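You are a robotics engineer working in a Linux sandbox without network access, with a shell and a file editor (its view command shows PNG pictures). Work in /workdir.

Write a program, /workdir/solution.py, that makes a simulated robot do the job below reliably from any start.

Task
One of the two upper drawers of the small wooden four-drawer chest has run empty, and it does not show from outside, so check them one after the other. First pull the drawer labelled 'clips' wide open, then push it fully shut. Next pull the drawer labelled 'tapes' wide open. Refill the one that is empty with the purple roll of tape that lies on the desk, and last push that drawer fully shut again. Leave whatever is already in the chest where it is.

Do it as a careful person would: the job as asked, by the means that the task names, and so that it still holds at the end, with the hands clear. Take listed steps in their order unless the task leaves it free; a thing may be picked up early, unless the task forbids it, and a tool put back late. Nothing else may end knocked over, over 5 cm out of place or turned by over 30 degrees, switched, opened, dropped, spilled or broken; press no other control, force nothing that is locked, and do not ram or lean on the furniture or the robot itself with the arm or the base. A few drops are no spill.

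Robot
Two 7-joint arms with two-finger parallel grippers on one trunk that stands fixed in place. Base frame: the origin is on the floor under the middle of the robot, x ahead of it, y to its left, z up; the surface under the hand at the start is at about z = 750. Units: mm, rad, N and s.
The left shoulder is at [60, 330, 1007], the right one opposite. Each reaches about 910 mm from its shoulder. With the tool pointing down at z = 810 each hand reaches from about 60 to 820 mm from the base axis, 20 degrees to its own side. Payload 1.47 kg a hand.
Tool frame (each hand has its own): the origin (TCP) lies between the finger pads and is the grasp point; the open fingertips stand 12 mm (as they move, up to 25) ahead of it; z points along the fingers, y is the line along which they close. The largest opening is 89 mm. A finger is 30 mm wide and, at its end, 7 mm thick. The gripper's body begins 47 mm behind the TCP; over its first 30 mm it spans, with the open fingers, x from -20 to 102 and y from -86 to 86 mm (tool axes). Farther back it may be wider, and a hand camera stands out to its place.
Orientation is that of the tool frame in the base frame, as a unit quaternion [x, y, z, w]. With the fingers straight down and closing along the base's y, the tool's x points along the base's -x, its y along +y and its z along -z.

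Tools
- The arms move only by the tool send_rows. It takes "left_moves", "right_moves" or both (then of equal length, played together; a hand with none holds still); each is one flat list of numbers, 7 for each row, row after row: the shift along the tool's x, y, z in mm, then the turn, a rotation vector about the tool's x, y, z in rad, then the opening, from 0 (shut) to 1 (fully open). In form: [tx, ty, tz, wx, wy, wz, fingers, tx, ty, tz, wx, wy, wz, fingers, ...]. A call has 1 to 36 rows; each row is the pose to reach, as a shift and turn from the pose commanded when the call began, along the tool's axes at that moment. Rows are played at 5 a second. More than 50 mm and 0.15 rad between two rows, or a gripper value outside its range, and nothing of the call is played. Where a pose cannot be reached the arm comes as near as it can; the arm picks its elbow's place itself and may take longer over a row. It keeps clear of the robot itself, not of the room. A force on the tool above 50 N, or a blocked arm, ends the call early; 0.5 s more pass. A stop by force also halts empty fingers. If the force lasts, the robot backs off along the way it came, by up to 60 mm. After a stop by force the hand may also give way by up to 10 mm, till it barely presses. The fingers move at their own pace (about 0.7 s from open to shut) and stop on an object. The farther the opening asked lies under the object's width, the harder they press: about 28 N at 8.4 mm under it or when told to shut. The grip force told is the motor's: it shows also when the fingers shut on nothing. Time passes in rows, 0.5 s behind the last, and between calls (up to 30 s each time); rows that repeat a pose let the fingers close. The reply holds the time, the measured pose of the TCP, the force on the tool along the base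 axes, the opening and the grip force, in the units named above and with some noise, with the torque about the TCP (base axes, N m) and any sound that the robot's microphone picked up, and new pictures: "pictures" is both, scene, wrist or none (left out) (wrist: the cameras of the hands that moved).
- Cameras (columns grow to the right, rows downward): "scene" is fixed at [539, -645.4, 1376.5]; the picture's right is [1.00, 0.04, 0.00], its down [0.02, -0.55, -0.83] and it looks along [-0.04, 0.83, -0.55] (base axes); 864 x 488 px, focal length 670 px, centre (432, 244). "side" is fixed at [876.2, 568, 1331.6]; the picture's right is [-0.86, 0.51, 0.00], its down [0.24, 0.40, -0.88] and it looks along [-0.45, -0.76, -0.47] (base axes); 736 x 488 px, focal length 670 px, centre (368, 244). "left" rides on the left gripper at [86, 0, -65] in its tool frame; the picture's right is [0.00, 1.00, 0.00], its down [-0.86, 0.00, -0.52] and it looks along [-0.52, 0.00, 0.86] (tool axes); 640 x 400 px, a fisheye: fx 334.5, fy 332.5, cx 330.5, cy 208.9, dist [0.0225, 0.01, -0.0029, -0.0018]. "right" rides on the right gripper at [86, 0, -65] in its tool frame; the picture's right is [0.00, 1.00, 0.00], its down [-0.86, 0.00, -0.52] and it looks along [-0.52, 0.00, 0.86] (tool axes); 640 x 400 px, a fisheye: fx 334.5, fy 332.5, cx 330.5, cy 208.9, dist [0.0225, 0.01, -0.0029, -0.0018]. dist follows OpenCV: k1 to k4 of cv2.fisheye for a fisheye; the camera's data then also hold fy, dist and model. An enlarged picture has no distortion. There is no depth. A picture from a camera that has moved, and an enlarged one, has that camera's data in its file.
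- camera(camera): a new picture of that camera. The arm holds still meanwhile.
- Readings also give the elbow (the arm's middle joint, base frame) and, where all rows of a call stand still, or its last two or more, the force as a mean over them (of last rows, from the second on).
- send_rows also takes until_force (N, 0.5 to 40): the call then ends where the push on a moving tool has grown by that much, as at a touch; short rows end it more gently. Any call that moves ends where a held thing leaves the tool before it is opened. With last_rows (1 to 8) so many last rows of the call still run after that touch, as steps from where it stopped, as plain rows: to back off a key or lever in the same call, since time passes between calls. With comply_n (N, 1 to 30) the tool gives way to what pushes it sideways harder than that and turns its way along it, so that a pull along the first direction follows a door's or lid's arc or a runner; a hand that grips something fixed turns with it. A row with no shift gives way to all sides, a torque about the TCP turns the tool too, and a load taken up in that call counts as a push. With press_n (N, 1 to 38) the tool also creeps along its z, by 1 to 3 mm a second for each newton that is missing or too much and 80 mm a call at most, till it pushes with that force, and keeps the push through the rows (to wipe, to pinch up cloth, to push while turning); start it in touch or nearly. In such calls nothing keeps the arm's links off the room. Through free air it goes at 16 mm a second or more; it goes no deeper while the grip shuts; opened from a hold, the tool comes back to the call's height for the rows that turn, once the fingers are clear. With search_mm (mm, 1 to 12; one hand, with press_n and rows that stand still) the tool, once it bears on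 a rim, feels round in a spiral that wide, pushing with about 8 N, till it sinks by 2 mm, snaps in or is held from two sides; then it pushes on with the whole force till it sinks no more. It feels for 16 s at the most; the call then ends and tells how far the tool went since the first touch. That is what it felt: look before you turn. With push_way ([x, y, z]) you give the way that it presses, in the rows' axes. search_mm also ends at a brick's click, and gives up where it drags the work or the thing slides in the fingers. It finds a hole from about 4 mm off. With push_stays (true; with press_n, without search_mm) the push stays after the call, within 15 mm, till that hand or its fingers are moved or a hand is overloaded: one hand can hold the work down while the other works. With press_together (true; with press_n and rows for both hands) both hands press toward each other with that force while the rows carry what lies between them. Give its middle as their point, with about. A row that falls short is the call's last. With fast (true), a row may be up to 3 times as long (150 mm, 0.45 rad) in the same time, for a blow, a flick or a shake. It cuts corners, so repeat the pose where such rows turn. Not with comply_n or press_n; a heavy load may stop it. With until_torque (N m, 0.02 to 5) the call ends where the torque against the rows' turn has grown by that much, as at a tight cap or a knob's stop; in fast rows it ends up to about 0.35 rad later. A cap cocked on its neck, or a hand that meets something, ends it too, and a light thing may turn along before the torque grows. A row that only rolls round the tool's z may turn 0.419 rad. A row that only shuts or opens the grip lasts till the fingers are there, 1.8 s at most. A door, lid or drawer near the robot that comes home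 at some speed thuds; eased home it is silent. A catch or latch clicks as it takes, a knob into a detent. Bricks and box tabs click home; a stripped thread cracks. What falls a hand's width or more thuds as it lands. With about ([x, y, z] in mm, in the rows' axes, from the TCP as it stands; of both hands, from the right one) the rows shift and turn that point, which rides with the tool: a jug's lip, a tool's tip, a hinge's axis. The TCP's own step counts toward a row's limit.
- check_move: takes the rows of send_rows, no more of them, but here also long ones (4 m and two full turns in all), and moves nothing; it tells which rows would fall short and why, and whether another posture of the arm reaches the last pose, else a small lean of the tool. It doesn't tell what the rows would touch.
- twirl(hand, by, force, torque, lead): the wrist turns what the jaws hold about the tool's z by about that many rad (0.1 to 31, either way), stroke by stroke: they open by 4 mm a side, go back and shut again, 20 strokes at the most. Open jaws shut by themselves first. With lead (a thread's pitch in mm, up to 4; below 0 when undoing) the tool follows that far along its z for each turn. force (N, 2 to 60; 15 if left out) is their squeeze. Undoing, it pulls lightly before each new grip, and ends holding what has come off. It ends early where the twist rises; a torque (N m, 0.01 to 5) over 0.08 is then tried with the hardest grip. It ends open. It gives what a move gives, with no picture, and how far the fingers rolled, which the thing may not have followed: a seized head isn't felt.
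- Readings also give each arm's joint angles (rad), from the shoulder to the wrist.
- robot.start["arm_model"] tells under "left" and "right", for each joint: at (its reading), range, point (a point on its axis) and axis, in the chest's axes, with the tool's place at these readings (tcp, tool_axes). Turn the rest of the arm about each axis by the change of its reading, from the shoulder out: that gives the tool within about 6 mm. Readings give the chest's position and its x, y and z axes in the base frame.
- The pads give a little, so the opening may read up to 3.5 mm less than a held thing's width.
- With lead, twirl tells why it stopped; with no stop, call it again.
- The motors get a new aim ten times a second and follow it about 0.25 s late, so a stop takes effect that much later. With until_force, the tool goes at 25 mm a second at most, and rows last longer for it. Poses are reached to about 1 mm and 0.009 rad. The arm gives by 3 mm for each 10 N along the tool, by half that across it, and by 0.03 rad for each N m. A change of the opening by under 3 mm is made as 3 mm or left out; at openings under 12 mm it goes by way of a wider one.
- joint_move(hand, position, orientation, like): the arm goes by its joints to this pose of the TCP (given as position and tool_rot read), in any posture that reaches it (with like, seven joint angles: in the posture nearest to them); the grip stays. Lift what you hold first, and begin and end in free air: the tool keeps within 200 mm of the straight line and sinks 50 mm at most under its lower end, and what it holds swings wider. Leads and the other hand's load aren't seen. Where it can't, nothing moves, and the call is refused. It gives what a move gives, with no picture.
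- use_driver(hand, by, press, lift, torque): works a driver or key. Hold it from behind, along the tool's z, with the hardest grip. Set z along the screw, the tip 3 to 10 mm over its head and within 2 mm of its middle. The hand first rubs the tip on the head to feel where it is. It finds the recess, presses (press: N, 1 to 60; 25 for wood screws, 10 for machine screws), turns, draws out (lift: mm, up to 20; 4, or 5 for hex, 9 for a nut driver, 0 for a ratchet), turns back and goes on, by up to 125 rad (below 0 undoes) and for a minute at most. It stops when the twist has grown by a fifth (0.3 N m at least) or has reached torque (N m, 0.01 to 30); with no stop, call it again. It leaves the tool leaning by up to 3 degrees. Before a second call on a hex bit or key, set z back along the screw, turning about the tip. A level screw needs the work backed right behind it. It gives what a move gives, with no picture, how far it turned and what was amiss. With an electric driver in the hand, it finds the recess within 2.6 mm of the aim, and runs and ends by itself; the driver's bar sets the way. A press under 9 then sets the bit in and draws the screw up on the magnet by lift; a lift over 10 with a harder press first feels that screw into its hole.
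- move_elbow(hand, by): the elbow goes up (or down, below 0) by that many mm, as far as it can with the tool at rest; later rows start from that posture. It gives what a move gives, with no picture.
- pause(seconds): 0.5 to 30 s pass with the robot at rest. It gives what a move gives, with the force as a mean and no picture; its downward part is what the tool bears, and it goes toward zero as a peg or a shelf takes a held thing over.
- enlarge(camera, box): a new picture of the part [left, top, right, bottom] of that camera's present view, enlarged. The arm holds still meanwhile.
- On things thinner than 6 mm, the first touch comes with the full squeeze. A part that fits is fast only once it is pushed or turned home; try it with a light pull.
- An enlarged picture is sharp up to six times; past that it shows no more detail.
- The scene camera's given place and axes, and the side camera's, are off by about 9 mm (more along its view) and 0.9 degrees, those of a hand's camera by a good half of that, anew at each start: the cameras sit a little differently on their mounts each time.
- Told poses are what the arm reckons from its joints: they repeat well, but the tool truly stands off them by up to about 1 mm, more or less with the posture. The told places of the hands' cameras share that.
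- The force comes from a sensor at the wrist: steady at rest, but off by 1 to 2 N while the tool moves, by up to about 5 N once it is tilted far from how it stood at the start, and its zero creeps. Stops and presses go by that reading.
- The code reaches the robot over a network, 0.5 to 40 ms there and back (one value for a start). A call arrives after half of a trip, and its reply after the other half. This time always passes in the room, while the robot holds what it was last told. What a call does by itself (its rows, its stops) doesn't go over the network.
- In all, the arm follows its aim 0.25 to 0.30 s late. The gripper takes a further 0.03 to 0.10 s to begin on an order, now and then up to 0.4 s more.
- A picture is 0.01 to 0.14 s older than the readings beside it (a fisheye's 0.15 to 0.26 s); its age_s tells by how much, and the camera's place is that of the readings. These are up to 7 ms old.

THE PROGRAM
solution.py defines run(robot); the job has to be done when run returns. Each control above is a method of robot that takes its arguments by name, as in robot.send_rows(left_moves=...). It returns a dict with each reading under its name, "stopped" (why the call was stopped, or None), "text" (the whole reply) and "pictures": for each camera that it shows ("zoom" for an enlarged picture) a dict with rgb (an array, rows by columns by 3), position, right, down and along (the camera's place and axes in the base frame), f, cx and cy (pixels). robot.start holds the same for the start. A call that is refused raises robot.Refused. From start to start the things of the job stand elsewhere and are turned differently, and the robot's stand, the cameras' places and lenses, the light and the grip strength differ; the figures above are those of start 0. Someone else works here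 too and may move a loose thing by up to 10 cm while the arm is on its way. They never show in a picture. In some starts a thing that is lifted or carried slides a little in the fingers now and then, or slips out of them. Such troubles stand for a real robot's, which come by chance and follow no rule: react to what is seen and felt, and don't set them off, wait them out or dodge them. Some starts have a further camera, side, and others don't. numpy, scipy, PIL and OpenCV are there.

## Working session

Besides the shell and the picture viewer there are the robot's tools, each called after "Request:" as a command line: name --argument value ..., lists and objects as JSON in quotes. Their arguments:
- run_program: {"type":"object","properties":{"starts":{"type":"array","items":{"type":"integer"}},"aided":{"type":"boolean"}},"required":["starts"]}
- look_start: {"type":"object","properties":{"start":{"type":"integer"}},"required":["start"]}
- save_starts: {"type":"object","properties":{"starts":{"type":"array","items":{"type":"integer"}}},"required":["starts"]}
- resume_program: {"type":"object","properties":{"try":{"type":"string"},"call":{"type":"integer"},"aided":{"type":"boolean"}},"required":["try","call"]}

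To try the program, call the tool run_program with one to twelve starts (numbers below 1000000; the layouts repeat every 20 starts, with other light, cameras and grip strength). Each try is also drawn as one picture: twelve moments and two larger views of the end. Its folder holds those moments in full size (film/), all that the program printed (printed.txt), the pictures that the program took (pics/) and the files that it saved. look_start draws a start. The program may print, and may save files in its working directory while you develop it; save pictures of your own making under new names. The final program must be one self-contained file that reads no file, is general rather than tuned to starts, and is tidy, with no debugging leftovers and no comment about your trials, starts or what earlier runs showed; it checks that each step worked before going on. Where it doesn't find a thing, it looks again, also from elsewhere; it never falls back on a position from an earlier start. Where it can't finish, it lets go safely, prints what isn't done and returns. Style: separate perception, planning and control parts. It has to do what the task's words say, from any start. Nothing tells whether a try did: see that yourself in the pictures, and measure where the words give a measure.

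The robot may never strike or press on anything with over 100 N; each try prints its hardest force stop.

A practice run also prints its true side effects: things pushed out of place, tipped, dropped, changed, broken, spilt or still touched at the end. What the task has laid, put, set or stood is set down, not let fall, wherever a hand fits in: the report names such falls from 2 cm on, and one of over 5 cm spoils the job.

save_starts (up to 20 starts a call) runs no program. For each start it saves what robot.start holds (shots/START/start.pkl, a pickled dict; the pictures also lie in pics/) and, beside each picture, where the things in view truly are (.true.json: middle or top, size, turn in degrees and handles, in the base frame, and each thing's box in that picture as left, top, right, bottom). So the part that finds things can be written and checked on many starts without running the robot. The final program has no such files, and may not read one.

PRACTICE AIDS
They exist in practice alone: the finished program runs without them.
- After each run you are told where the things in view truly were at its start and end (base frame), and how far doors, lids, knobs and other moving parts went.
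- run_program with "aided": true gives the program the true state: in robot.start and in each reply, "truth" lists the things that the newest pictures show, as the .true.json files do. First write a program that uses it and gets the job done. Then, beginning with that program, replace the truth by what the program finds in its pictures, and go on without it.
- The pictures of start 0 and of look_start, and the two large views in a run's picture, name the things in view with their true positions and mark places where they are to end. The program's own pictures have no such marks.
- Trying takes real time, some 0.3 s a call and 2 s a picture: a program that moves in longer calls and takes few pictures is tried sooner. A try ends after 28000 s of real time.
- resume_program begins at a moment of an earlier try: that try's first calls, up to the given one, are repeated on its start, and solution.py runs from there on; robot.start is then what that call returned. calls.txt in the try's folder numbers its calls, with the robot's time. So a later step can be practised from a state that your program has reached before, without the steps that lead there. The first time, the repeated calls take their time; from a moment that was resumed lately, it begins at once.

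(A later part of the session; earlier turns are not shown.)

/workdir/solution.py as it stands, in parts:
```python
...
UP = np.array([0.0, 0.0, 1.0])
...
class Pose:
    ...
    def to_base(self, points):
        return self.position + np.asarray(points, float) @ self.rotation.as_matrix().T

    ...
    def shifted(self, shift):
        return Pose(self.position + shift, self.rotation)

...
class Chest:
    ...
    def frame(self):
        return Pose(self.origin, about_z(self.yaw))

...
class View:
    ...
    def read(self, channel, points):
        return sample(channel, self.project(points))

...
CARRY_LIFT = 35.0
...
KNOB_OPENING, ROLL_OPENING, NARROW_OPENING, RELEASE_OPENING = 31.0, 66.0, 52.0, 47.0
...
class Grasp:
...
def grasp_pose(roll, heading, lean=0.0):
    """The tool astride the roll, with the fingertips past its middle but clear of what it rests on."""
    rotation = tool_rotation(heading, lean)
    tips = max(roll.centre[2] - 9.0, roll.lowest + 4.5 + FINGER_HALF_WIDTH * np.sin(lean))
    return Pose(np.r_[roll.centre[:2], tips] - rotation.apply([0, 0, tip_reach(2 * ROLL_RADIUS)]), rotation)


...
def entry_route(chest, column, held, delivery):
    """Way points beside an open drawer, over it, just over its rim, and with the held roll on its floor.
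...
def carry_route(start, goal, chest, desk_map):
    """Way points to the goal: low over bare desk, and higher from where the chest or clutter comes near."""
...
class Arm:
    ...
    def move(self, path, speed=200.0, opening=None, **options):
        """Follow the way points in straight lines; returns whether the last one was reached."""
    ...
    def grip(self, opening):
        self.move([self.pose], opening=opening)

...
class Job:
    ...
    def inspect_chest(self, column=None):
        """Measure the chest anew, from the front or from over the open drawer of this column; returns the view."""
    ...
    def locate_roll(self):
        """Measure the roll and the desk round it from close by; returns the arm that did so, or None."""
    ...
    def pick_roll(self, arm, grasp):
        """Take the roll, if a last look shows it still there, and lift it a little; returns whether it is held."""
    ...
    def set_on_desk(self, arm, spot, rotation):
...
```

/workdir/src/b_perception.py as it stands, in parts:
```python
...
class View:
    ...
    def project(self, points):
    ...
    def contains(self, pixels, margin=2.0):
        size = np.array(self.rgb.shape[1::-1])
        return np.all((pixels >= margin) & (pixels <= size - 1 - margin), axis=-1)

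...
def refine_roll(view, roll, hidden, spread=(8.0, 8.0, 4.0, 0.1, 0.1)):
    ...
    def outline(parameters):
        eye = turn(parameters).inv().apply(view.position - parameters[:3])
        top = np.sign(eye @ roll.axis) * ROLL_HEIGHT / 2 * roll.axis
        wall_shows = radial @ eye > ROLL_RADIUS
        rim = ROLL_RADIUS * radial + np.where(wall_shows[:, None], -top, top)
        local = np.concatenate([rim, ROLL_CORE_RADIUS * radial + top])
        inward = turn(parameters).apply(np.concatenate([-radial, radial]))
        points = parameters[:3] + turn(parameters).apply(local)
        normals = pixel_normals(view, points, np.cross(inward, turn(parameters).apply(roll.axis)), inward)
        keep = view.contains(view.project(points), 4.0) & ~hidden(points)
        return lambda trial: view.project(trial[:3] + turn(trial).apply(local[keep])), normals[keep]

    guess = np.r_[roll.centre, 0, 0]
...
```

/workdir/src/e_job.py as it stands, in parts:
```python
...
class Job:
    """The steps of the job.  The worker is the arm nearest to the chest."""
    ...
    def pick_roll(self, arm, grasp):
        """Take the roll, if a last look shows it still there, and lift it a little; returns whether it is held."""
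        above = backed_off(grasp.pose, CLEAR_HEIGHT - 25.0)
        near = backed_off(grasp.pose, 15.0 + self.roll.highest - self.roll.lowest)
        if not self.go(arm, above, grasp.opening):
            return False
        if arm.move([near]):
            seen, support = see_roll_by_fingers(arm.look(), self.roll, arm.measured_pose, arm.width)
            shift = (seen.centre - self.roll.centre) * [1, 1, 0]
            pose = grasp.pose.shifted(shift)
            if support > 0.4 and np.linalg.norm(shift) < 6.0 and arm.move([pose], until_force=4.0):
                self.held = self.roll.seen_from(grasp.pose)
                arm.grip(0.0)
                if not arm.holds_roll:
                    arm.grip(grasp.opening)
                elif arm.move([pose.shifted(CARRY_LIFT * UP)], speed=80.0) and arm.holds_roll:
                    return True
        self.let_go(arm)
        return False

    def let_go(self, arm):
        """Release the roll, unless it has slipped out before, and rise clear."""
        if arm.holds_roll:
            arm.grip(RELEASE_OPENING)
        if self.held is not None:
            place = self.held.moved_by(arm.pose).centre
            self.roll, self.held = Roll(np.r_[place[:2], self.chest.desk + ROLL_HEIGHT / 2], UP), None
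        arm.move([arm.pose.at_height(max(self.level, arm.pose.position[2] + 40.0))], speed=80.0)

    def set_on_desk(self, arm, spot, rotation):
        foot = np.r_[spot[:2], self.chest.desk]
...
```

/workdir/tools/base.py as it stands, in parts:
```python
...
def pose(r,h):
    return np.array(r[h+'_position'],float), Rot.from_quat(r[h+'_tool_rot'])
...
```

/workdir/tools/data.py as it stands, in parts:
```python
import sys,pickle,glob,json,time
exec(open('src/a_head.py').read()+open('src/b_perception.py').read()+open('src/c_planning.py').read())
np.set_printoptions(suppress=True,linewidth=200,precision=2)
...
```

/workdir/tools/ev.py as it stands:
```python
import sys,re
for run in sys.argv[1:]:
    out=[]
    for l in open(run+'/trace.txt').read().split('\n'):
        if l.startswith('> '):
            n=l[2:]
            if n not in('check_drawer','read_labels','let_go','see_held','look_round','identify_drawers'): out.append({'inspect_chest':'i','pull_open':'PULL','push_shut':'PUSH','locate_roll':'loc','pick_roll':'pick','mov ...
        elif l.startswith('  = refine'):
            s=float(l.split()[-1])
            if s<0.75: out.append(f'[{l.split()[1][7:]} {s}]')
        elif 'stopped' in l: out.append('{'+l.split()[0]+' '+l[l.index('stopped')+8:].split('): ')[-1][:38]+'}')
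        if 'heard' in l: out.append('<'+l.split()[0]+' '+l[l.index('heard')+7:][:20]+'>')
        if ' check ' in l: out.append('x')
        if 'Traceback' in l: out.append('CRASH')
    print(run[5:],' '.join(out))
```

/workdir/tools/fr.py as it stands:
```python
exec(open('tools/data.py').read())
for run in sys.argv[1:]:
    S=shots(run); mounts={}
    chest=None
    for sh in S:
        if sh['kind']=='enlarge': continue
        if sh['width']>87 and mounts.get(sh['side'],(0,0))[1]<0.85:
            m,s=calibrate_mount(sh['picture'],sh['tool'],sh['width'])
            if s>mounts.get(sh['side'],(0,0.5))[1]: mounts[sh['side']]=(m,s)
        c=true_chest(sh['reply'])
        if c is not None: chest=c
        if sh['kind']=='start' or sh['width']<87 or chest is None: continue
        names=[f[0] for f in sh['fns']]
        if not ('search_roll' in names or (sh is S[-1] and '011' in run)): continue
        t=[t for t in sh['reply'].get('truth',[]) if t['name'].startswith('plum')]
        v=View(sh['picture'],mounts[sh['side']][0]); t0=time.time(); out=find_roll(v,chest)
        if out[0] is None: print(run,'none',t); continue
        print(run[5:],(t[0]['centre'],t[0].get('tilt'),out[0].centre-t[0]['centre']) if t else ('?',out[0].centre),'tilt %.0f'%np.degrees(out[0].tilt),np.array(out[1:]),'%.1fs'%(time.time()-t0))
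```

```bash
cd /workdir && python3 - <<'E'
e=open('src/e_job.py').read()
e=e.replace('''                if not arm.holds_roll:
                    arm.grip(grasp.opening)
                elif arm.move([pose.shifted(CARRY_LIFT * UP)], speed=80.0) and arm.holds_roll:
                    return True
        self.let_go(arm)
        return False
''','''                if arm.holds_roll:
                    arm.move([pose.shifted(CARRY_LIFT * UP)], speed=80.0)
                else:
                    arm.grip(grasp.opening)
        if not arm.holds_roll:
            self.let_go(arm)
        return arm.holds_roll
''')
open('src/e_job.py','w').write(e)
E
cat > src/y_drop.py <<'E'


_real_set = Job.set_in_drawer
def _dropping(self, delivery):
    if getattr(self, "dropped", False): return _real_set(self, delivery)
    robot, arm = self.robot, self.worker
    rng = np.random.default_rng(int(abs(sum(robot.start["right_joint angles"])) * 1000 + robot.start["pictures"]["right"]["f"] * 100))
    dy = float(rng.uniform(9, 48))
    beside, over, at_rim, _ = entry_route(self.chest, self.target, self.held, delivery)
    arm.move([*carry_route(arm.pose, beside, self.chest, self.desk_map), over.shifted(np.array([0, dy, 0]))], speed=120.0)
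    if arm.holds_roll:
        self.dropped = True
        arm.grip(55.0); robot.pause(seconds=2); arm.grip(0.0)
        r = robot.camera(camera="scene")
        print("DROP dy", round(dy), [(t["centre"], t["tilt"]) for t in r["truth"] if t["name"].startswith("plum")], self.chest.frame.to_base([-42, 34.3, 0]))
    return False
Job.set_in_drawer = _dropping
E
cat src/[a-e]_*.py src/y_drop.py src/z_dev.py > solution.py; python3 -m pyflakes solution.py
```

```text
python3.13: No module named pyflakes
```

Request:
run_program --starts '[21,40,82,42,22,81]' --aided true

```text
start 21: the program ran to its end; ended at 160 s after 115 calls; force stops 0; side effects: none; picture: runs/013_start21/film.png
truly, at the start (base frame, mm): 'clips' drawer middle [751.0, -140.0, 817.0], slid to 0.0 (shut 0.0, open 90.0); 'tapes' drawer middle [751.0, -71.0, 817.0], slid to 0.0 (shut 0.0, open 90.0); plum washi tape middle [464.0, 154.0, 758.0], turned 170.0 degrees; 'tapes' drawer top [759.0, -71.0, 805.0], turned -90.0 degrees
truly, at the end (base frame, mm): 'clips' drawer middle [757.0, -140.0, 817.0], slid to 0.0 (shut 0.0, open 90.0); 'tapes' drawer middle [757.0, -71.0, 817.0], slid to 0.0 (shut 0.0, open 90.0); plum washi tape middle [756.0, -70.0, 813.0], turned 101.0 degrees; 'tapes' drawer top [765.0, -71.0, 805.0], turned -90.0 degrees; rose pen cap middle [352.0, 740.0, 756.0], turned -90.0 degrees; rose brush pen middle [428.0, 740.0, 755.0], turned -90.0 degrees
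truly, parts that move: 'clips' drawer slides from 0 (shut) to 90 (open) mm: 0 at the start, 0 to 90 on the way, 0 at the end; 'tapes' drawer slides from 0 (shut) to 90 (open) mm: 0 at the start, 0 to 90 on the way, 0 at the end; 'spare' drawer slides from 0 (shut) to 90 (open) mm: 0 at the start, 0 to 0 on the way, 0 at the end; label printer's power key slides from 0 (shut) to 2 (open) mm: -0 at the start, -0 to -0 on the way, -0 at the end; 'erasers' drawer slides from 0 (shut) to 90 (open) mm: 0 at the start, 0 to 0 on the way, 0 at the end; print key slides from 0 (shut) to 2 (open) mm: -0 at the start, -0 to -0 on the way, -0 at the end; cassette flap turns from 0 (shut) to 110 (open) degrees: -0 at the start, -0 to -0 on the way, -0 at the end; binder clip lever turns from 0 (shut) to 67 (open) degrees: -0 at the start, -0 to -0 on the way, -0 at the end
DROP dy 12 [([662.0, -64.0, 826.0], 46)] [662.1 -72.8 749.8]
Done.

start 40: the program ran to its end; ended at 175 s after 130 calls; force stops 0; side effects: none; picture: runs/013_start40/film.png
truly, at the start (base frame, mm): 'clips' drawer middle [751.0, -140.0, 817.0], slid to 0.0 (shut 0.0, open 90.0); 'tapes' drawer middle [751.0, -71.0, 817.0], slid to 0.0 (shut 0.0, open 90.0); plum washi tape middle [445.0, 101.0, 758.0], turned 88.0 degrees; 'tapes' drawer top [759.0, -71.0, 805.0], turned -90.0 degrees
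truly, at the end (base frame, mm): 'clips' drawer middle [756.0, -140.0, 817.0], slid to 0.1 (shut 0.0, open 90.0); 'tapes' drawer middle [756.0, -71.0, 817.0], slid to -0.0 (shut 0.0, open 90.0); plum washi tape middle [753.0, -71.0, 813.0], turned -26.0 degrees; 'tapes' drawer top [763.0, -71.0, 805.0], turned -90.0 degrees; rose pen cap middle [352.0, 740.0, 756.0], turned -90.0 degrees; rose brush pen middle [428.0, 740.0, 755.0], turned -90.0 degrees
truly, parts that move: 'clips' drawer slides from 0 (shut) to 90 (open) mm: 0 at the start, 0 to 90 on the way, 0.1 at the end; 'tapes' drawer slides from 0 (shut) to 90 (open) mm: 0 at the start, 0 to 90 on the way, -0 at the end; 'spare' drawer slides from 0 (shut) to 90 (open) mm: 0 at the start, 0 to 0.1 on the way, 0.1 at the end; 'erasers' drawer slides from 0 (shut) to 90 (open) mm: 0 at the start, 0 to 0 on the way, 0 at the end; label printer's power key slides from 0 (shut) to 2 (open) mm: -0 at the start, -0 to -0 on the way, -0 at the end; print key slides from 0 (shut) to 2 (open) mm: -0 at the start, -0 to -0 on the way, -0 at the end; cassette flap turns from 0 (shut) to 110 (open) degrees: -0 at the start, -0 to -0 on the way, -0 at the end; binder clip lever turns from 0 (shut) to 67 (open) degrees: -0 at the start, -0 to -0 on the way, -0 at the end
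DROP dy 14 [([661.0, -63.0, 826.0], 48)] [661.1 -72.1 749.2]
Done.

start 82: the program ran to its end; ended at 100 s after 72 calls; force stops 0; side effects: none; picture: runs/013_start82/film.png
truly, at the start (base frame, mm): 'clips' drawer middle [701.0, -139.0, 817.0], slid to 0.0 (shut 0.0, open 90.0); 'tapes' drawer middle [701.0, -70.0, 817.0], slid to 0.0 (shut 0.0, open 90.0); plum washi tape middle [381.0, 113.0, 758.0], turned -97.0 degrees; 'tapes' drawer top [709.0, -70.0, 805.0], turned -90.0 degrees; eraser middle [500.0, -250.0, 756.0], turned -90.0 degrees
truly, at the end (base frame, mm): 'clips' drawer middle [704.0, -140.0, 817.0], slid to 0.0 (shut 0.0, open 90.0); 'tapes' drawer middle [703.0, -71.0, 817.0], slid to -0.0 (shut 0.0, open 90.0); plum washi tape middle [700.0, -77.0, 813.0], turned 123.0 degrees; 'tapes' drawer top [711.0, -71.0, 805.0], turned -90.0 degrees; rose pen cap middle [302.0, 740.0, 756.0], turned -90.0 degrees; rose brush pen middle [378.0, 740.0, 755.0], turned -90.0 degrees
truly, parts that move: 'clips' drawer slides from 0 (shut) to 90 (open) mm: 0 at the start, 0 to 90 on the way, 0 at the end; 'tapes' drawer slides from 0 (shut) to 90 (open) mm: 0 at the start, 0 to 90 on the way, -0 at the end; 'spare' drawer slides from 0 (shut) to 90 (open) mm: 0 at the start, 0 to 0 on the way, 0 at the end; label printer's power key slides from 0 (shut) to 2 (open) mm: -0 at the start, -0 to -0 on the way, -0 at the end; 'erasers' drawer slides from 0 (shut) to 90 (open) mm: 0 at the start, 0 to 0.1 on the way, 0 at the end; print key slides from 0 (shut) to 2 (open) mm: -0 at the start, -0 to -0 on the way, -0 at the end; cassette flap turns from 0 (shut) to 110 (open) degrees: -0 at the start, -0 to -0 on the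 way, -0 at the end; binder clip lever turns from 0 (shut) to 67 (open) degrees: -0 at the start, -0 to -0 on the way, -0 at the end
DROP dy 24 [([609.0, -79.0, 813.0], 180)] [609.8 -72.6 749.8]
Done.

start 42: the program ran to its end; ended at 116 s after 87 calls; force stops 0; side effects: none; picture: runs/013_start42/film.png
truly, at the start (base frame, mm): 'clips' drawer middle [701.0, -140.0, 817.0], slid to 0.0 (shut 0.0, open 90.0); 'tapes' drawer middle [701.0, -71.0, 817.0], slid to 0.0 (shut 0.0, open 90.0); plum washi tape middle [381.0, 113.0, 758.0], turned -97.0 degrees; 'tapes' drawer top [709.0, -71.0, 805.0], turned -90.0 degrees; eraser middle [500.0, -250.0, 756.0], turned -90.0 degrees; misspelt label middle [645.0, -290.0, 750.0], turned -66.0 degrees; small drawer chest middle [711.0, -105.0, 799.0], turned -90.0 degrees; label printer's power key middle [716.0, -284.0, 788.0], slid to -0.0 (shut 0.0, open 2.0); 'spare' drawer middle [701.0, -140.0, 770.0], slid to 0.0 (shut 0.0, open 90.0); print key middle [716.0, -332.0, 788.0], slid to -0.0 (shut 0.0, open 2.0)
truly, at the end (base frame, mm): 'clips' drawer middle [704.0, -140.0, 817.0], slid to 0.0 (shut 0.0, open 90.0); 'tapes' drawer middle [703.0, -71.0, 817.0], slid to -0.0 (shut 0.0, open 90.0); plum washi tape middle [701.0, -77.0, 813.0], turned 134.0 degrees; 'tapes' drawer top [711.0, -71.0, 805.0], turned -90.0 degrees; rose pen cap middle [302.0, 740.0, 756.0], turned -90.0 degrees; rose brush pen middle [378.0, 740.0, 755.0], turned -90.0 degrees
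truly, parts that move: 'clips' drawer slides from 0 (shut) to 90 (open) mm: 0 at the start, 0 to 90 on the way, 0 at the end; 'tapes' drawer slides from 0 (shut) to 90 (open) mm: 0 at the start, 0 to 89.9 on the way, -0 at the end; label printer's power key slides from 0 (shut) to 2 (open) mm: -0 at the start, -0 to -0 on the way, -0 at the end; 'spare' drawer slides from 0 (shut) to 90 (open) mm: 0 at the start, 0 to 0 on the way, 0 at the end; print key slides from 0 (shut) to 2 (open) mm: -0 at the start, -0 to -0 on the way, -0 at the end; 'erasers' drawer slides from 0 (shut) to 90 (open) mm: 0 at the start, 0 to 0 on the way, 0 at the end; cassette flap turns from 0 (shut) to 110 (open) degrees: -0 at the start, -0 to -0 on the way, -0 at the end; binder clip lever turns from 0 (shut) to 67 (open) degrees: -0 at the start, -0 to -0 on the way, -0 at the end
DROP dy 27 [([610.0, -79.0, 813.0], 180)] [609.  -73.3 751. ]
Done.

start 22: the program ran to its end; ended at 154 s after 115 calls; force stops 0; side effects: none; picture: runs/013_start22/film.png
truly, at the start (base frame, mm): 'clips' drawer middle [701.0, -139.0, 817.0], slid to 0.0 (shut 0.0, open 90.0); 'tapes' drawer middle [701.0, -70.0, 817.0], slid to 0.0 (shut 0.0, open 90.0); plum washi tape middle [381.0, 113.0, 758.0], turned -97.0 degrees; eraser middle [500.0, -250.0, 756.0], turned -90.0 degrees
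truly, at the end (base frame, mm): 'clips' drawer middle [703.0, -140.0, 817.0], slid to 0.1 (shut 0.0, open 90.0); 'tapes' drawer middle [703.0, -71.0, 817.0], slid to -0.0 (shut 0.0, open 90.0); plum washi tape middle [700.0, -71.0, 813.0], turned 91.0 degrees; rose pen cap middle [302.0, 740.0, 756.0], turned -90.0 degrees; rose brush pen middle [378.0, 740.0, 755.0], turned -90.0 degrees
truly, parts that move: 'clips' drawer slides from 0 (shut) to 90 (open) mm: 0 at the start, 0 to 90 on the way, 0.1 at the end; 'tapes' drawer slides from 0 (shut) to 90 (open) mm: 0 at the start, 0 to 90 on the way, -0 at the end; 'spare' drawer slides from 0 (shut) to 90 (open) mm: 0 at the start, 0 to 0 on the way, 0 at the end; label printer's power key slides from 0 (shut) to 2 (open) mm: -0 at the start, -0 to -0 on the way, -0 at the end; 'erasers' drawer slides from 0 (shut) to 90 (open) mm: 0 at the start, 0 to 0 on the way, 0 at the end; print key slides from 0 (shut) to 2 (open) mm: -0 at the start, -0 to -0 on the way, -0 at the end; cassette flap turns from 0 (shut) to 110 (open) degrees: -0 at the start, -0 to -0 on the way, -0 at the end; binder clip lever turns from 0 (shut) to 67 (open) degrees: -0 at the start, -0 to -0 on the way, -0 at the end
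DROP dy 35 [([607.0, -16.0, 758.0], 180)] [609.6 -74.  750.7]
Done.

start 81: the program ran to its end; ended at 157 s after 115 calls; force stops 0; side effects: none; picture: runs/013_start81/film.png
truly, at the start (base frame, mm): 'clips' drawer middle [751.0, -139.0, 817.0], slid to 0.0 (shut 0.0, open 90.0); 'tapes' drawer middle [751.0, -70.0, 817.0], slid to 0.0 (shut 0.0, open 90.0); plum washi tape middle [464.0, 154.0, 758.0], turned 170.0 degrees; 'tapes' drawer top [759.0, -70.0, 805.0], turned -90.0 degrees
truly, at the end (base frame, mm): 'clips' drawer middle [757.0, -140.0, 817.0], slid to 0.1 (shut 0.0, open 90.0); 'tapes' drawer middle [757.0, -71.0, 817.0], slid to -0.0 (shut 0.0, open 90.0); plum washi tape middle [756.0, -71.0, 813.0], turned -167.0 degrees; 'tapes' drawer top [765.0, -71.0, 805.0], turned -90.0 degrees; rose pen cap middle [352.0, 740.0, 756.0], turned -90.0 degrees; rose brush pen middle [428.0, 740.0, 755.0], turned -90.0 degrees
truly, parts that move: 'clips' drawer slides from 0 (shut) to 90 (open) mm: 0 at the start, 0 to 90 on the way, 0.1 at the end; 'tapes' drawer slides from 0 (shut) to 90 (open) mm: 0 at the start, 0 to 90 on the way, -0 at the end; 'spare' drawer slides from 0 (shut) to 90 (open) mm: 0 at the start, 0 to 0 on the way, 0 at the end; label printer's power key slides from 0 (shut) to 2 (open) mm: -0 at the start, -0 to -0 on the way, -0 at the end; 'erasers' drawer slides from 0 (shut) to 90 (open) mm: 0 at the start, 0 to 0 on the way, 0 at the end; print key slides from 0 (shut) to 2 (open) mm: -0 at the start, -0 to -0 on the way, -0 at the end; cassette flap turns from 0 (shut) to 110 (open) degrees: -0 at the start, -0 to -0 on the way, -0 at the end; binder clip lever turns from 0 (shut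) to 67 (open) degrees: -0 at the start, -0 to -0 on the way, -0 at the end
DROP dy 17 [([663.0, -86.0, 828.0], 120)] [662.2 -74.5 750.3]
Done.
```

```bash
cd /workdir && python3 tools/ev.py runs/013_start*; awk '/> move_roll/{f=1} f' runs/013_start81/trace.txt | grep -v "^>" | head -32 | cut -c1-150
```

```text
013_start21 i clr PULL i PUSH i PULL i refill loc deliver pick in desk i loc deliver move pick [roll 0.57] desk [roll 0.67] loc deliver pick in i PUSH <#108 thud> i withdraw
013_start22 i clr PULL i PUSH <#22 thud> i PULL i refill loc deliver pick in desk i loc deliver move pick desk loc deliver pick in i PUSH i withdraw
013_start40 i clr PULL i PUSH i PULL i refill loc deliver pick [roll 0.21] loc deliver pick in desk i loc deliver move pick [roll 0.48] desk [roll 0.32] loc deliver pick in i PUSH i withdraw
013_start42 i clr PULL i PUSH i PULL i refill loc deliver pick [roll 0.12] loc deliver pick in desk i PUSH i withdraw
013_start81 i clr PULL i PUSH i PULL i refill loc deliver pick in desk i loc deliver move pick desk loc deliver pick in i PUSH i withdraw
013_start82 i clr PULL i PUSH i PULL i refill loc deliver pick in desk i PUSH i withdraw
    #68 t92.8 send r [663.5 -80.9 950.9] w 51.9 F [0.  0.1 0.5] [ 0.7  0.8 -0.6  1.1  0.4  1.4 -1.4] 
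    #69 t93.8 send r [662.6 -80.7 901.6] w 51.9 F [-0.2  0.2  0.8] [ 0.8  0.8 -0.6  1.2  0.4  1.3 -1.4] 
    #71 camera right [("'clips", 0.0, [755.0, -140.0, 817.0]), ("'tapes", 89.5, [664.0, -74.0, 817.0]), ('plum w', 120, [663.0, -86.0, 828.0]), ('smal
  = refine_roll Roll[661.8 -86.7 827.8] tilt61 0.96
    #72 t97.8 send r [660.  -81.4 841.1] w 51.9 F [-0.1  0.2  0.4] [ 0.8  0.8 -0.6  1.3  0.5  1.1 -1.4] 
    #73 t99.2 send r [659.6 -80.9 840.9] w 43.3 F [-0.2  0.1  0.2] [ 0.8  0.8 -0.6  1.3  0.4  1.1 -1.4] 
    #74 t100.4 send r [659.4 -81.1 875.8] w 43.3 F [-0.2  0.3 -0.1] [ 0.8  0.8 -0.6  1.3  0.4  1.2 -1.4] 
  = pick_roll True
    #75 t103.0 send r [562.9  16.2 823.2] w 43.3 F [-0.2  0.4  0.2] [ 0.9  0.6 -0.5  1.7  0.6  0.9 -1.4] 
    #77 camera right [("'clips", 0.0, [755.0, -140.0, 817.0]), ("'tapes", 90.0, [663.0, -74.0, 817.0]), ('plum w', 130, [563.0, 15.0, 810.0]), ('small
  = refine_roll Roll[562.4  13.5 807.4] tilt57 0.87
  = see_held View
    #78 t106.0 send r [564.9  15.8 789. ] w 43.3 F [-0.2  0.3  0.6] [ 0.9  0.7 -0.5  1.7  0.6  0.8 -1.4] 
    #79 t107.0 send r [564.8  15.9 789.1] w 46.8 F [-0.1  0.4  0.6] [ 0.9  0.7 -0.5  1.7  0.6  0.8 -1.4] 
    #80 t108.7 send r [565.6  15.1 885. ] w 46.8 F [0.2 0.5 0.2] [ 1.   0.5 -0.5  1.6  0.5  1.  -1.3] 
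  = move_roll True
    #82 t112.2 send r [534.4   3.4 888.5] w 88.8 F [0. 0. 0.] [ 0.8  0.5 -0.3  1.7  0.1  1.  -2.9] 
    #84 camera right [("'clips", 0.0, [755.0, -140.0, 817.0]), ("'tapes", 90.0, [663.0, -74.0, 817.0]), ('plum w', 180, [564.0, -4.0, 758.0]), ('small
  = search_roll Roll[566.  -4. 758.] tilt0 0.73
  = search_roll Roll[540. -12. 813.] tilt0 0.26
  = search_roll Roll[522.  -18.  850.6] tilt0 0.13
  = match_roll Roll[565.  -4. 758.] tilt0 0.74
  = match_roll Roll[532.9 -16.5 825.4] tilt42 0.27
  = match_roll Roll[489.3 -15.6 864.5] tilt90 0.18
  = refine_roll Roll[564.7  -4.5 760.3] tilt7 0.94
  = find_roll Roll[566.   -4.3 758. ] tilt0
  = locate_roll Arm
    #87 t117.4 send r [566.1  -4.4 888.4] w 65.9 F [-0.3 -0.1 -0.2] [ 1.   0.6 -0.5  1.6  0.3  1.1 -1.8] 
    #88 t118.5 send r [565.9  -4.7 808.5] w 65.9 F [-0.3  0.2 -0.2] [ 0.9  0.7 -0.5  1.6  0.4  0.9 -1.8] 
    #90 camera right [("'clips", 0.0, [755.0, -140.0, 817.0]), ("'tapes", 90.0, [663.0, -74.0, 817.0]), ('plum w', 180, [564.0, -4.0, 758.0]), ('small
  = refine_roll Roll[563.9  -4.5 758.6] tilt5 0.82
    #91 t121.3 send r [563.8  -5.4 778.1] w 65.9 F [0.2 0.  0.2] [ 0.9  0.7 -0.4  1.7  0.4  0.9 -1.8] 
```

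View /workdir/runs/013_start81/film.png

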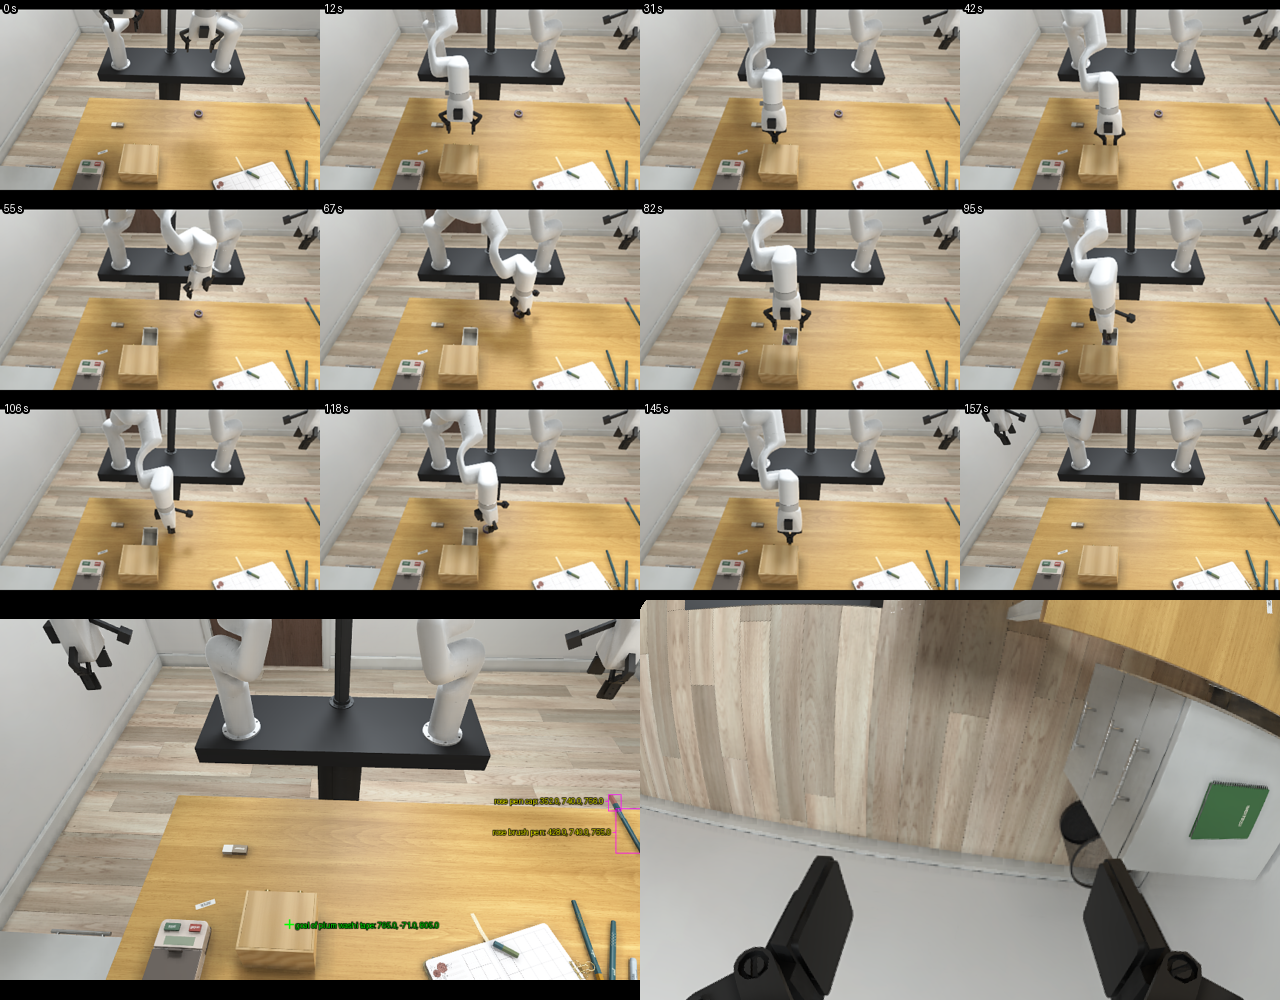

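```bash
cd /workdir && python3 - <<'E'
b=open('src/b_perception.py').read()
b=b.replace('''        keep = view.contains(view.project(points), 4.0) & ~hidden(points)
''','''        keep = view.contains(view.project(points), 4.0) & ~hidden(points)
        keep[len(rim):] &= abs(eye @ roll.axis) > 0.25 * np.linalg.norm(eye)  # edge on, the core doesn't show
''')
open('src/b_perception.py','w').write(b)
E
python3 tools/fr.py runs/011_start82 | cut -c1-130
cat > src/y_place.py <<'E'


_real_clear = Job.clear_the_way
def _placing(self):
    if getattr(self, "placed", False): return _real_clear(self)
    _real_clear(self)
    self.placed = True
    robot = self.robot
    rng = np.random.default_rng(int(abs(sum(robot.start["right_joint angles"])) * 1000 + robot.start["pictures"]["right"]["f"] * 100))
    local = np.array([-rng.uniform(58, 95), rng.uniform(5, 75), 0])
    spot = self.chest.frame.to_base(local)
    for _ in range(5):
        arm = self.locate_roll()
        if np.linalg.norm((self.roll.centre - spot)[:2]) < 15: break
        g = Grasp(grasp_pose(self.roll, -0.1, 0.3), ROLL_OPENING)
        if self.pick_roll(arm, g): self.set_on_desk(arm, spot, g.pose.rotation)
    print("PLACED", local, self.roll.centre)
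    self.inspect_chest()
Job.clear_the_way = _placing
E
cat src/[a-e]_*.py src/y_place.py src/z_dev.py > solution.py
```

```text
Traceback (most recent call last):
  File "/workdir/tools/fr.py", line 17, in <module>
    if out[0] is None: print(run,'none',t); continue
       ~~~^^^
TypeError: 'Roll' object is not subscriptable
```

Request:
run_program --starts '[0,2,13,16,10,19]' --aided true

```text
start 0: the program ran to its end; ended at 133 s after 103 calls; force stops 0; side effects: none; picture: runs/014_start0/film.png
truly, at the start (base frame, mm): 'clips' drawer middle [751.0, -139.0, 817.0], slid to 0.0 (shut 0.0, open 90.0); 'tapes' drawer middle [751.0, -70.0, 817.0], slid to 0.0 (shut 0.0, open 90.0); plum washi tape middle [445.0, 101.0, 758.0], turned 88.0 degrees; 'tapes' drawer top [759.0, -70.0, 805.0], turned -90.0 degrees; eraser middle [550.0, -250.0, 756.0], turned -90.0 degrees
truly, at the end (base frame, mm): 'clips' drawer middle [757.0, -140.0, 817.0], slid to 0.0 (shut 0.0, open 90.0); 'tapes' drawer middle [757.0, -71.0, 817.0], slid to -0.0 (shut 0.0, open 90.0); plum washi tape middle [755.0, -69.0, 813.0], turned 35.0 degrees; 'tapes' drawer top [764.0, -70.0, 805.0], turned -90.0 degrees; rose pen cap middle [352.0, 740.0, 756.0], turned -90.0 degrees; rose brush pen middle [428.0, 740.0, 755.0], turned -90.0 degrees
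truly, parts that move: 'clips' drawer slides from 0 (shut) to 90 (open) mm: 0 at the start, 0 to 90 on the way, 0 at the end; 'tapes' drawer slides from 0 (shut) to 90 (open) mm: 0 at the start, 0 to 89.7 on the way, -0 at the end; 'spare' drawer slides from 0 (shut) to 90 (open) mm: 0 at the start, 0 to 0 on the way, 0 at the end; label printer's power key slides from 0 (shut) to 2 (open) mm: -0 at the start, -0 to -0 on the way, -0 at the end; 'erasers' drawer slides from 0 (shut) to 90 (open) mm: 0 at the start, 0 to 0 on the way, 0 at the end; print key slides from 0 (shut) to 2 (open) mm: -0 at the start, -0 to -0 on the way, -0 at the end; cassette flap turns from 0 (shut) to 110 (open) degrees: -0 at the start, -0 to -0 on the way, -0 at the end; binder clip lever turns from 0 (shut) to 67 (open) degrees: -0 at the start, -0 to -0 on the way, -0 at the end
PLACED [-66.7  73.2   0. ] [635.7 -30.2 758.9]
Done.

start 2: the program ran to its end; ended at 190 s after 150 calls; force stops 0; side effects: none; picture: runs/014_start2/film.png
truly, at the start (base frame, mm): 'clips' drawer middle [701.0, -140.0, 817.0], slid to 0.0 (shut 0.0, open 90.0); 'tapes' drawer middle [701.0, -71.0, 817.0], slid to 0.0 (shut 0.0, open 90.0); plum washi tape middle [381.0, 113.0, 758.0], turned -97.0 degrees; eraser middle [500.0, -250.0, 756.0], turned -90.0 degrees
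truly, at the end (base frame, mm): 'clips' drawer middle [706.0, -140.0, 817.0], slid to 0.1 (shut 0.0, open 90.0); 'tapes' drawer middle [707.0, -71.0, 817.0], slid to -0.0 (shut 0.0, open 90.0); plum washi tape middle [705.0, -71.0, 813.0], turned -132.0 degrees; rose pen cap middle [302.0, 740.0, 756.0], turned -90.0 degrees; rose brush pen middle [378.0, 740.0, 755.0], turned -90.0 degrees
truly, parts that move: 'clips' drawer slides from 0 (shut) to 90 (open) mm: 0 at the start, 0 to 90 on the way, 0.1 at the end; 'tapes' drawer slides from 0 (shut) to 90 (open) mm: 0 at the start, 0 to 90 on the way, -0 at the end; 'spare' drawer slides from 0 (shut) to 90 (open) mm: 0 at the start, 0 to 0 on the way, 0 at the end; label printer's power key slides from 0 (shut) to 2 (open) mm: -0 at the start, -0 to -0 on the way, -0 at the end; 'erasers' drawer slides from 0 (shut) to 90 (open) mm: 0 at the start, 0 to 0 on the way, 0 at the end; print key slides from 0 (shut) to 2 (open) mm: -0 at the start, -0 to -0 on the way, -0 at the end; cassette flap turns from 0 (shut) to 110 (open) degrees: -0 at the start, -0 to -0 on the way, -0 at the end; binder clip lever turns from 0 (shut) to 67 (open) degrees: -0 at the start, -0 to -0 on the way, -0 at the end
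PLACED [-81.2  66.5   0. ] [569.  -38.  758.2]
Done.

start 13: the program ran to its end; ended at 135 s after 103 calls; force stops 0; side effects: none; picture: runs/014_start13/film.png
truly, at the start (base frame, mm): 'clips' drawer middle [751.0, -190.0, 817.0], slid to 0.0 (shut 0.0, open 90.0); 'tapes' drawer middle [751.0, -121.0, 817.0], slid to 0.0 (shut 0.0, open 90.0); plum washi tape middle [464.0, 15.0, 758.0], turned -8.0 degrees; 'tapes' drawer top [759.0, -121.0, 805.0], turned -90.0 degrees; eraser middle [550.0, -300.0, 756.0], turned -90.0 degrees
truly, at the end (base frame, mm): 'clips' drawer middle [754.0, -190.0, 817.0], slid to 0.1 (shut 0.0, open 90.0); 'tapes' drawer middle [754.0, -121.0, 817.0], slid to -0.0 (shut 0.0, open 90.0); plum washi tape middle [750.0, -121.0, 813.0], turned -12.0 degrees; 'tapes' drawer top [762.0, -121.0, 805.0], turned -90.0 degrees; rose pen cap middle [352.0, 690.0, 756.0], turned -90.0 degrees; rose brush pen middle [428.0, 690.0, 755.0], turned -90.0 degrees
truly, parts that move: 'clips' drawer slides from 0 (shut) to 90 (open) mm: 0 at the start, 0 to 90 on the way, 0.1 at the end; 'tapes' drawer slides from 0 (shut) to 90 (open) mm: 0 at the start, 0 to 90 on the way, -0 at the end; 'spare' drawer slides from 0 (shut) to 90 (open) mm: 0 at the start, 0 to 0 on the way, 0 at the end; 'erasers' drawer slides from 0 (shut) to 90 (open) mm: 0 at the start, 0 to 0 on the way, 0 at the end; label printer's power key slides from 0 (shut) to 2 (open) mm: -0 at the start, -0 to -0 on the way, -0 at the end; print key slides from 0 (shut) to 2 (open) mm: -0 at the start, -0 to -0 on the way, -0 at the end; cassette flap turns from 0 (shut) to 110 (open) degrees: -0 at the start, -0 to -0 on the way, -0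 at the end; binder clip lever turns from 0 (shut) to 67 (open) degrees: -0 at the start, -0 to -0 on the way, -0 at the end
PLACED [-77.2  60.5   0. ] [622.4 -93.6 758. ]
Done.

start 16: the program ran to its end; ended at 211 s after 173 calls; force stops 0; side effects: none; picture: runs/014_start16/film.png
truly, at the start (base frame, mm): 'clips' drawer middle [801.0, -190.0, 817.0], slid to 0.0 (shut 0.0, open 90.0); 'tapes' drawer middle [801.0, -121.0, 817.0], slid to 0.0 (shut 0.0, open 90.0); plum washi tape middle [667.0, 20.0, 758.0], turned -127.0 degrees; 'tapes' drawer top [809.0, -121.0, 805.0], turned -90.0 degrees; eraser middle [600.0, -300.0, 756.0], turned -90.0 degrees
truly, at the end (base frame, mm): 'clips' drawer middle [807.0, -189.0, 817.0], slid to 0.0 (shut 0.0, open 90.0); 'tapes' drawer middle [808.0, -120.0, 817.0], slid to -0.0 (shut 0.0, open 90.0); plum washi tape middle [806.0, -121.0, 813.0], turned -158.0 degrees; 'tapes' drawer top [816.0, -120.0, 805.0], turned -91.0 degrees; rose pen cap middle [402.0, 690.0, 756.0], turned -90.0 degrees; rose brush pen middle [478.0, 690.0, 755.0], turned -90.0 degrees
truly, parts that move: 'clips' drawer slides from 0 (shut) to 90 (open) mm: 0 at the start, 0 to 90 on the way, 0 at the end; 'tapes' drawer slides from 0 (shut) to 90 (open) mm: 0 at the start, 0 to 90 on the way, -0 at the end; 'spare' drawer slides from 0 (shut) to 90 (open) mm: 0 at the start, 0 to 0 on the way, 0 at the end; 'erasers' drawer slides from 0 (shut) to 90 (open) mm: 0 at the start, 0 to 0 on the way, 0 at the end; label printer's power key slides from 0 (shut) to 2 (open) mm: -0 at the start, -0 to -0 on the way, -0 at the end; print key slides from 0 (shut) to 2 (open) mm: -0 at the start, -0 to -0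 on the way, -0 at the end; cassette flap turns from 0 (shut) to 110 (open) degrees: -0 at the start, -0 to -0 on the way, -0 at the end; binder clip lever turns from 0 (shut) to 68 (open) degrees: 31.4 at the start, 31.4 to 31.4 on the way, 31.4 at the end
PLACED [-94.4  17.5   0. ] [ 657.2 -137.   757.8]
Done.

start 10: the program ran to its end; ended at 185 s after 150 calls; force stops 0; side effects: none; picture: runs/014_start10/film.png
truly, at the start (base frame, mm): 'clips' drawer middle [701.0, -90.0, 817.0], slid to 0.0 (shut 0.0, open 90.0); 'tapes' drawer middle [701.0, -21.0, 817.0], slid to 0.0 (shut 0.0, open 90.0); plum washi tape middle [419.0, -19.0, 758.0], turned 143.0 degrees; 'tapes' drawer top [709.0, -21.0, 805.0], turned -90.0 degrees; eraser middle [500.0, -200.0, 756.0], turned -90.0 degrees; misspelt label middle [645.0, -240.0, 750.0], turned -66.0 degrees; label printer's power key middle [716.0, -234.0, 788.0], slid to -0.0 (shut 0.0, open 2.0); print key middle [716.0, -282.0, 788.0], slid to -0.0 (shut 0.0, open 2.0); 'spare' drawer middle [701.0, -90.0, 770.0], slid to 0.0 (shut 0.0, open 90.0); small drawer chest middle [711.0, -55.0, 799.0], turned -90.0 degrees; bookmark ribbon middle [669.0, 361.0, 751.0], its own corners [[702.0, 366.0, 756.0], [700.0, 374.0, 756.0], [636.0, 356.0, 750.0], [639.0, 348.0, 750.0]], 100% lying open
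truly, at the end (base frame, mm): 'clips' drawer middle [707.0, -90.0, 817.0], slid to 0.0 (shut 0.0, open 90.0); 'tapes' drawer middle [708.0, -21.0, 817.0], slid to -0.0 (shut 0.0, open 90.0); plum washi tape middle [706.0, -21.0, 813.0], turned 116.0 degrees; 'tapes' drawer top [716.0, -21.0, 805.0], turned -91.0 degrees; rose pen cap middle [302.0, 790.0, 756.0], turned -90.0 degrees; rose brush pen middle [378.0, 790.0, 755.0], turned -90.0 degrees
truly, parts that move: 'clips' drawer slides from 0 (shut) to 90 (open) mm: 0 at the start, 0 to 89.1 on the way, 0 at the end; 'tapes' drawer slides from 0 (shut) to 90 (open) mm: 0 at the start, 0 to 90 on the way, -0 at the end; label printer's power key slides from 0 (shut) to 2 (open) mm: -0 at the start, -0 to -0 on the way, -0 at the end; print key slides from 0 (shut) to 2 (open) mm: -0 at the start, -0 to -0 on the way, -0 at the end; 'spare' drawer slides from 0 (shut) to 90 (open) mm: 0 at the start, 0 to 0 on the way, 0 at the end; 'erasers' drawer slides from 0 (shut) to 90 (open) mm: 0 at the start, 0 to 0 on the way, 0 at the end; cassette flap turns from 0 (shut) to 110 (open) degrees: -0 at the start, -0 to -0 on the way, -0 at the end; binder clip lever turns from 0 (shut) to 67 (open) degrees: -0 at the start, -0 to -0 on the way, -0 at the end
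PLACED [-64.1  61.7   0. ] [588.7   5.8 757.6]
Done.

start 19: the program ran to its end; ended at 187 s after 146 calls; force stops 0; side effects: none; picture: runs/014_start19/film.png
truly, at the start (base frame, mm): 'clips' drawer middle [751.0, -140.0, 817.0], slid to 0.0 (shut 0.0, open 90.0); 'tapes' drawer middle [751.0, -71.0, 817.0], slid to 0.0 (shut 0.0, open 90.0); plum washi tape middle [429.0, 20.0, 758.0], turned 20.0 degrees; eraser middle [550.0, -250.0, 756.0], turned -90.0 degrees; misspelt label middle [695.0, -290.0, 750.0], turned -66.0 degrees
truly, at the end (base frame, mm): 'clips' drawer middle [756.0, -139.0, 817.0], slid to 0.0 (shut 0.0, open 90.0); 'tapes' drawer middle [756.0, -70.0, 817.0], slid to 0.0 (shut 0.0, open 90.0); plum washi tape middle [752.0, -69.0, 813.0], turned -7.0 degrees; rose pen cap middle [352.0, 740.0, 756.0], turned -90.0 degrees; rose brush pen middle [428.0, 740.0, 755.0], turned -90.0 degrees
truly, parts that move: 'clips' drawer slides from 0 (shut) to 90 (open) mm: 0 at the start, 0 to 90 on the way, 0 at the end; 'tapes' drawer slides from 0 (shut) to 90 (open) mm: 0 at the start, 0 to 90 on the way, 0 at the end; 'spare' drawer slides from 0 (shut) to 90 (open) mm: 0 at the start, 0 to 0 on the way, 0 at the end; label printer's power key slides from 0 (shut) to 2 (open) mm: -0 at the start, -0 to -0 on the way, -0 at the end; 'erasers' drawer slides from 0 (shut) to 90 (open) mm: 0 at the start, 0 to 0 on the way, 0 at the end; print key slides from 0 (shut) to 2 (open) mm: -0 at the start, -0 to -0 on the way, -0 at the end; cassette flap turns from 0 (shut) to 110 (open) degrees: -0 at the start, -0 to -0 on the way, -0 at the end; binder clip lever turns from 0 (shut) to 67 (open) degrees: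 -0 at the start, -0 to -0 on the way, -0 at the end
PLACED [-81.9  62.8   0. ] [617.3 -39.4 756.6]
Done.
```

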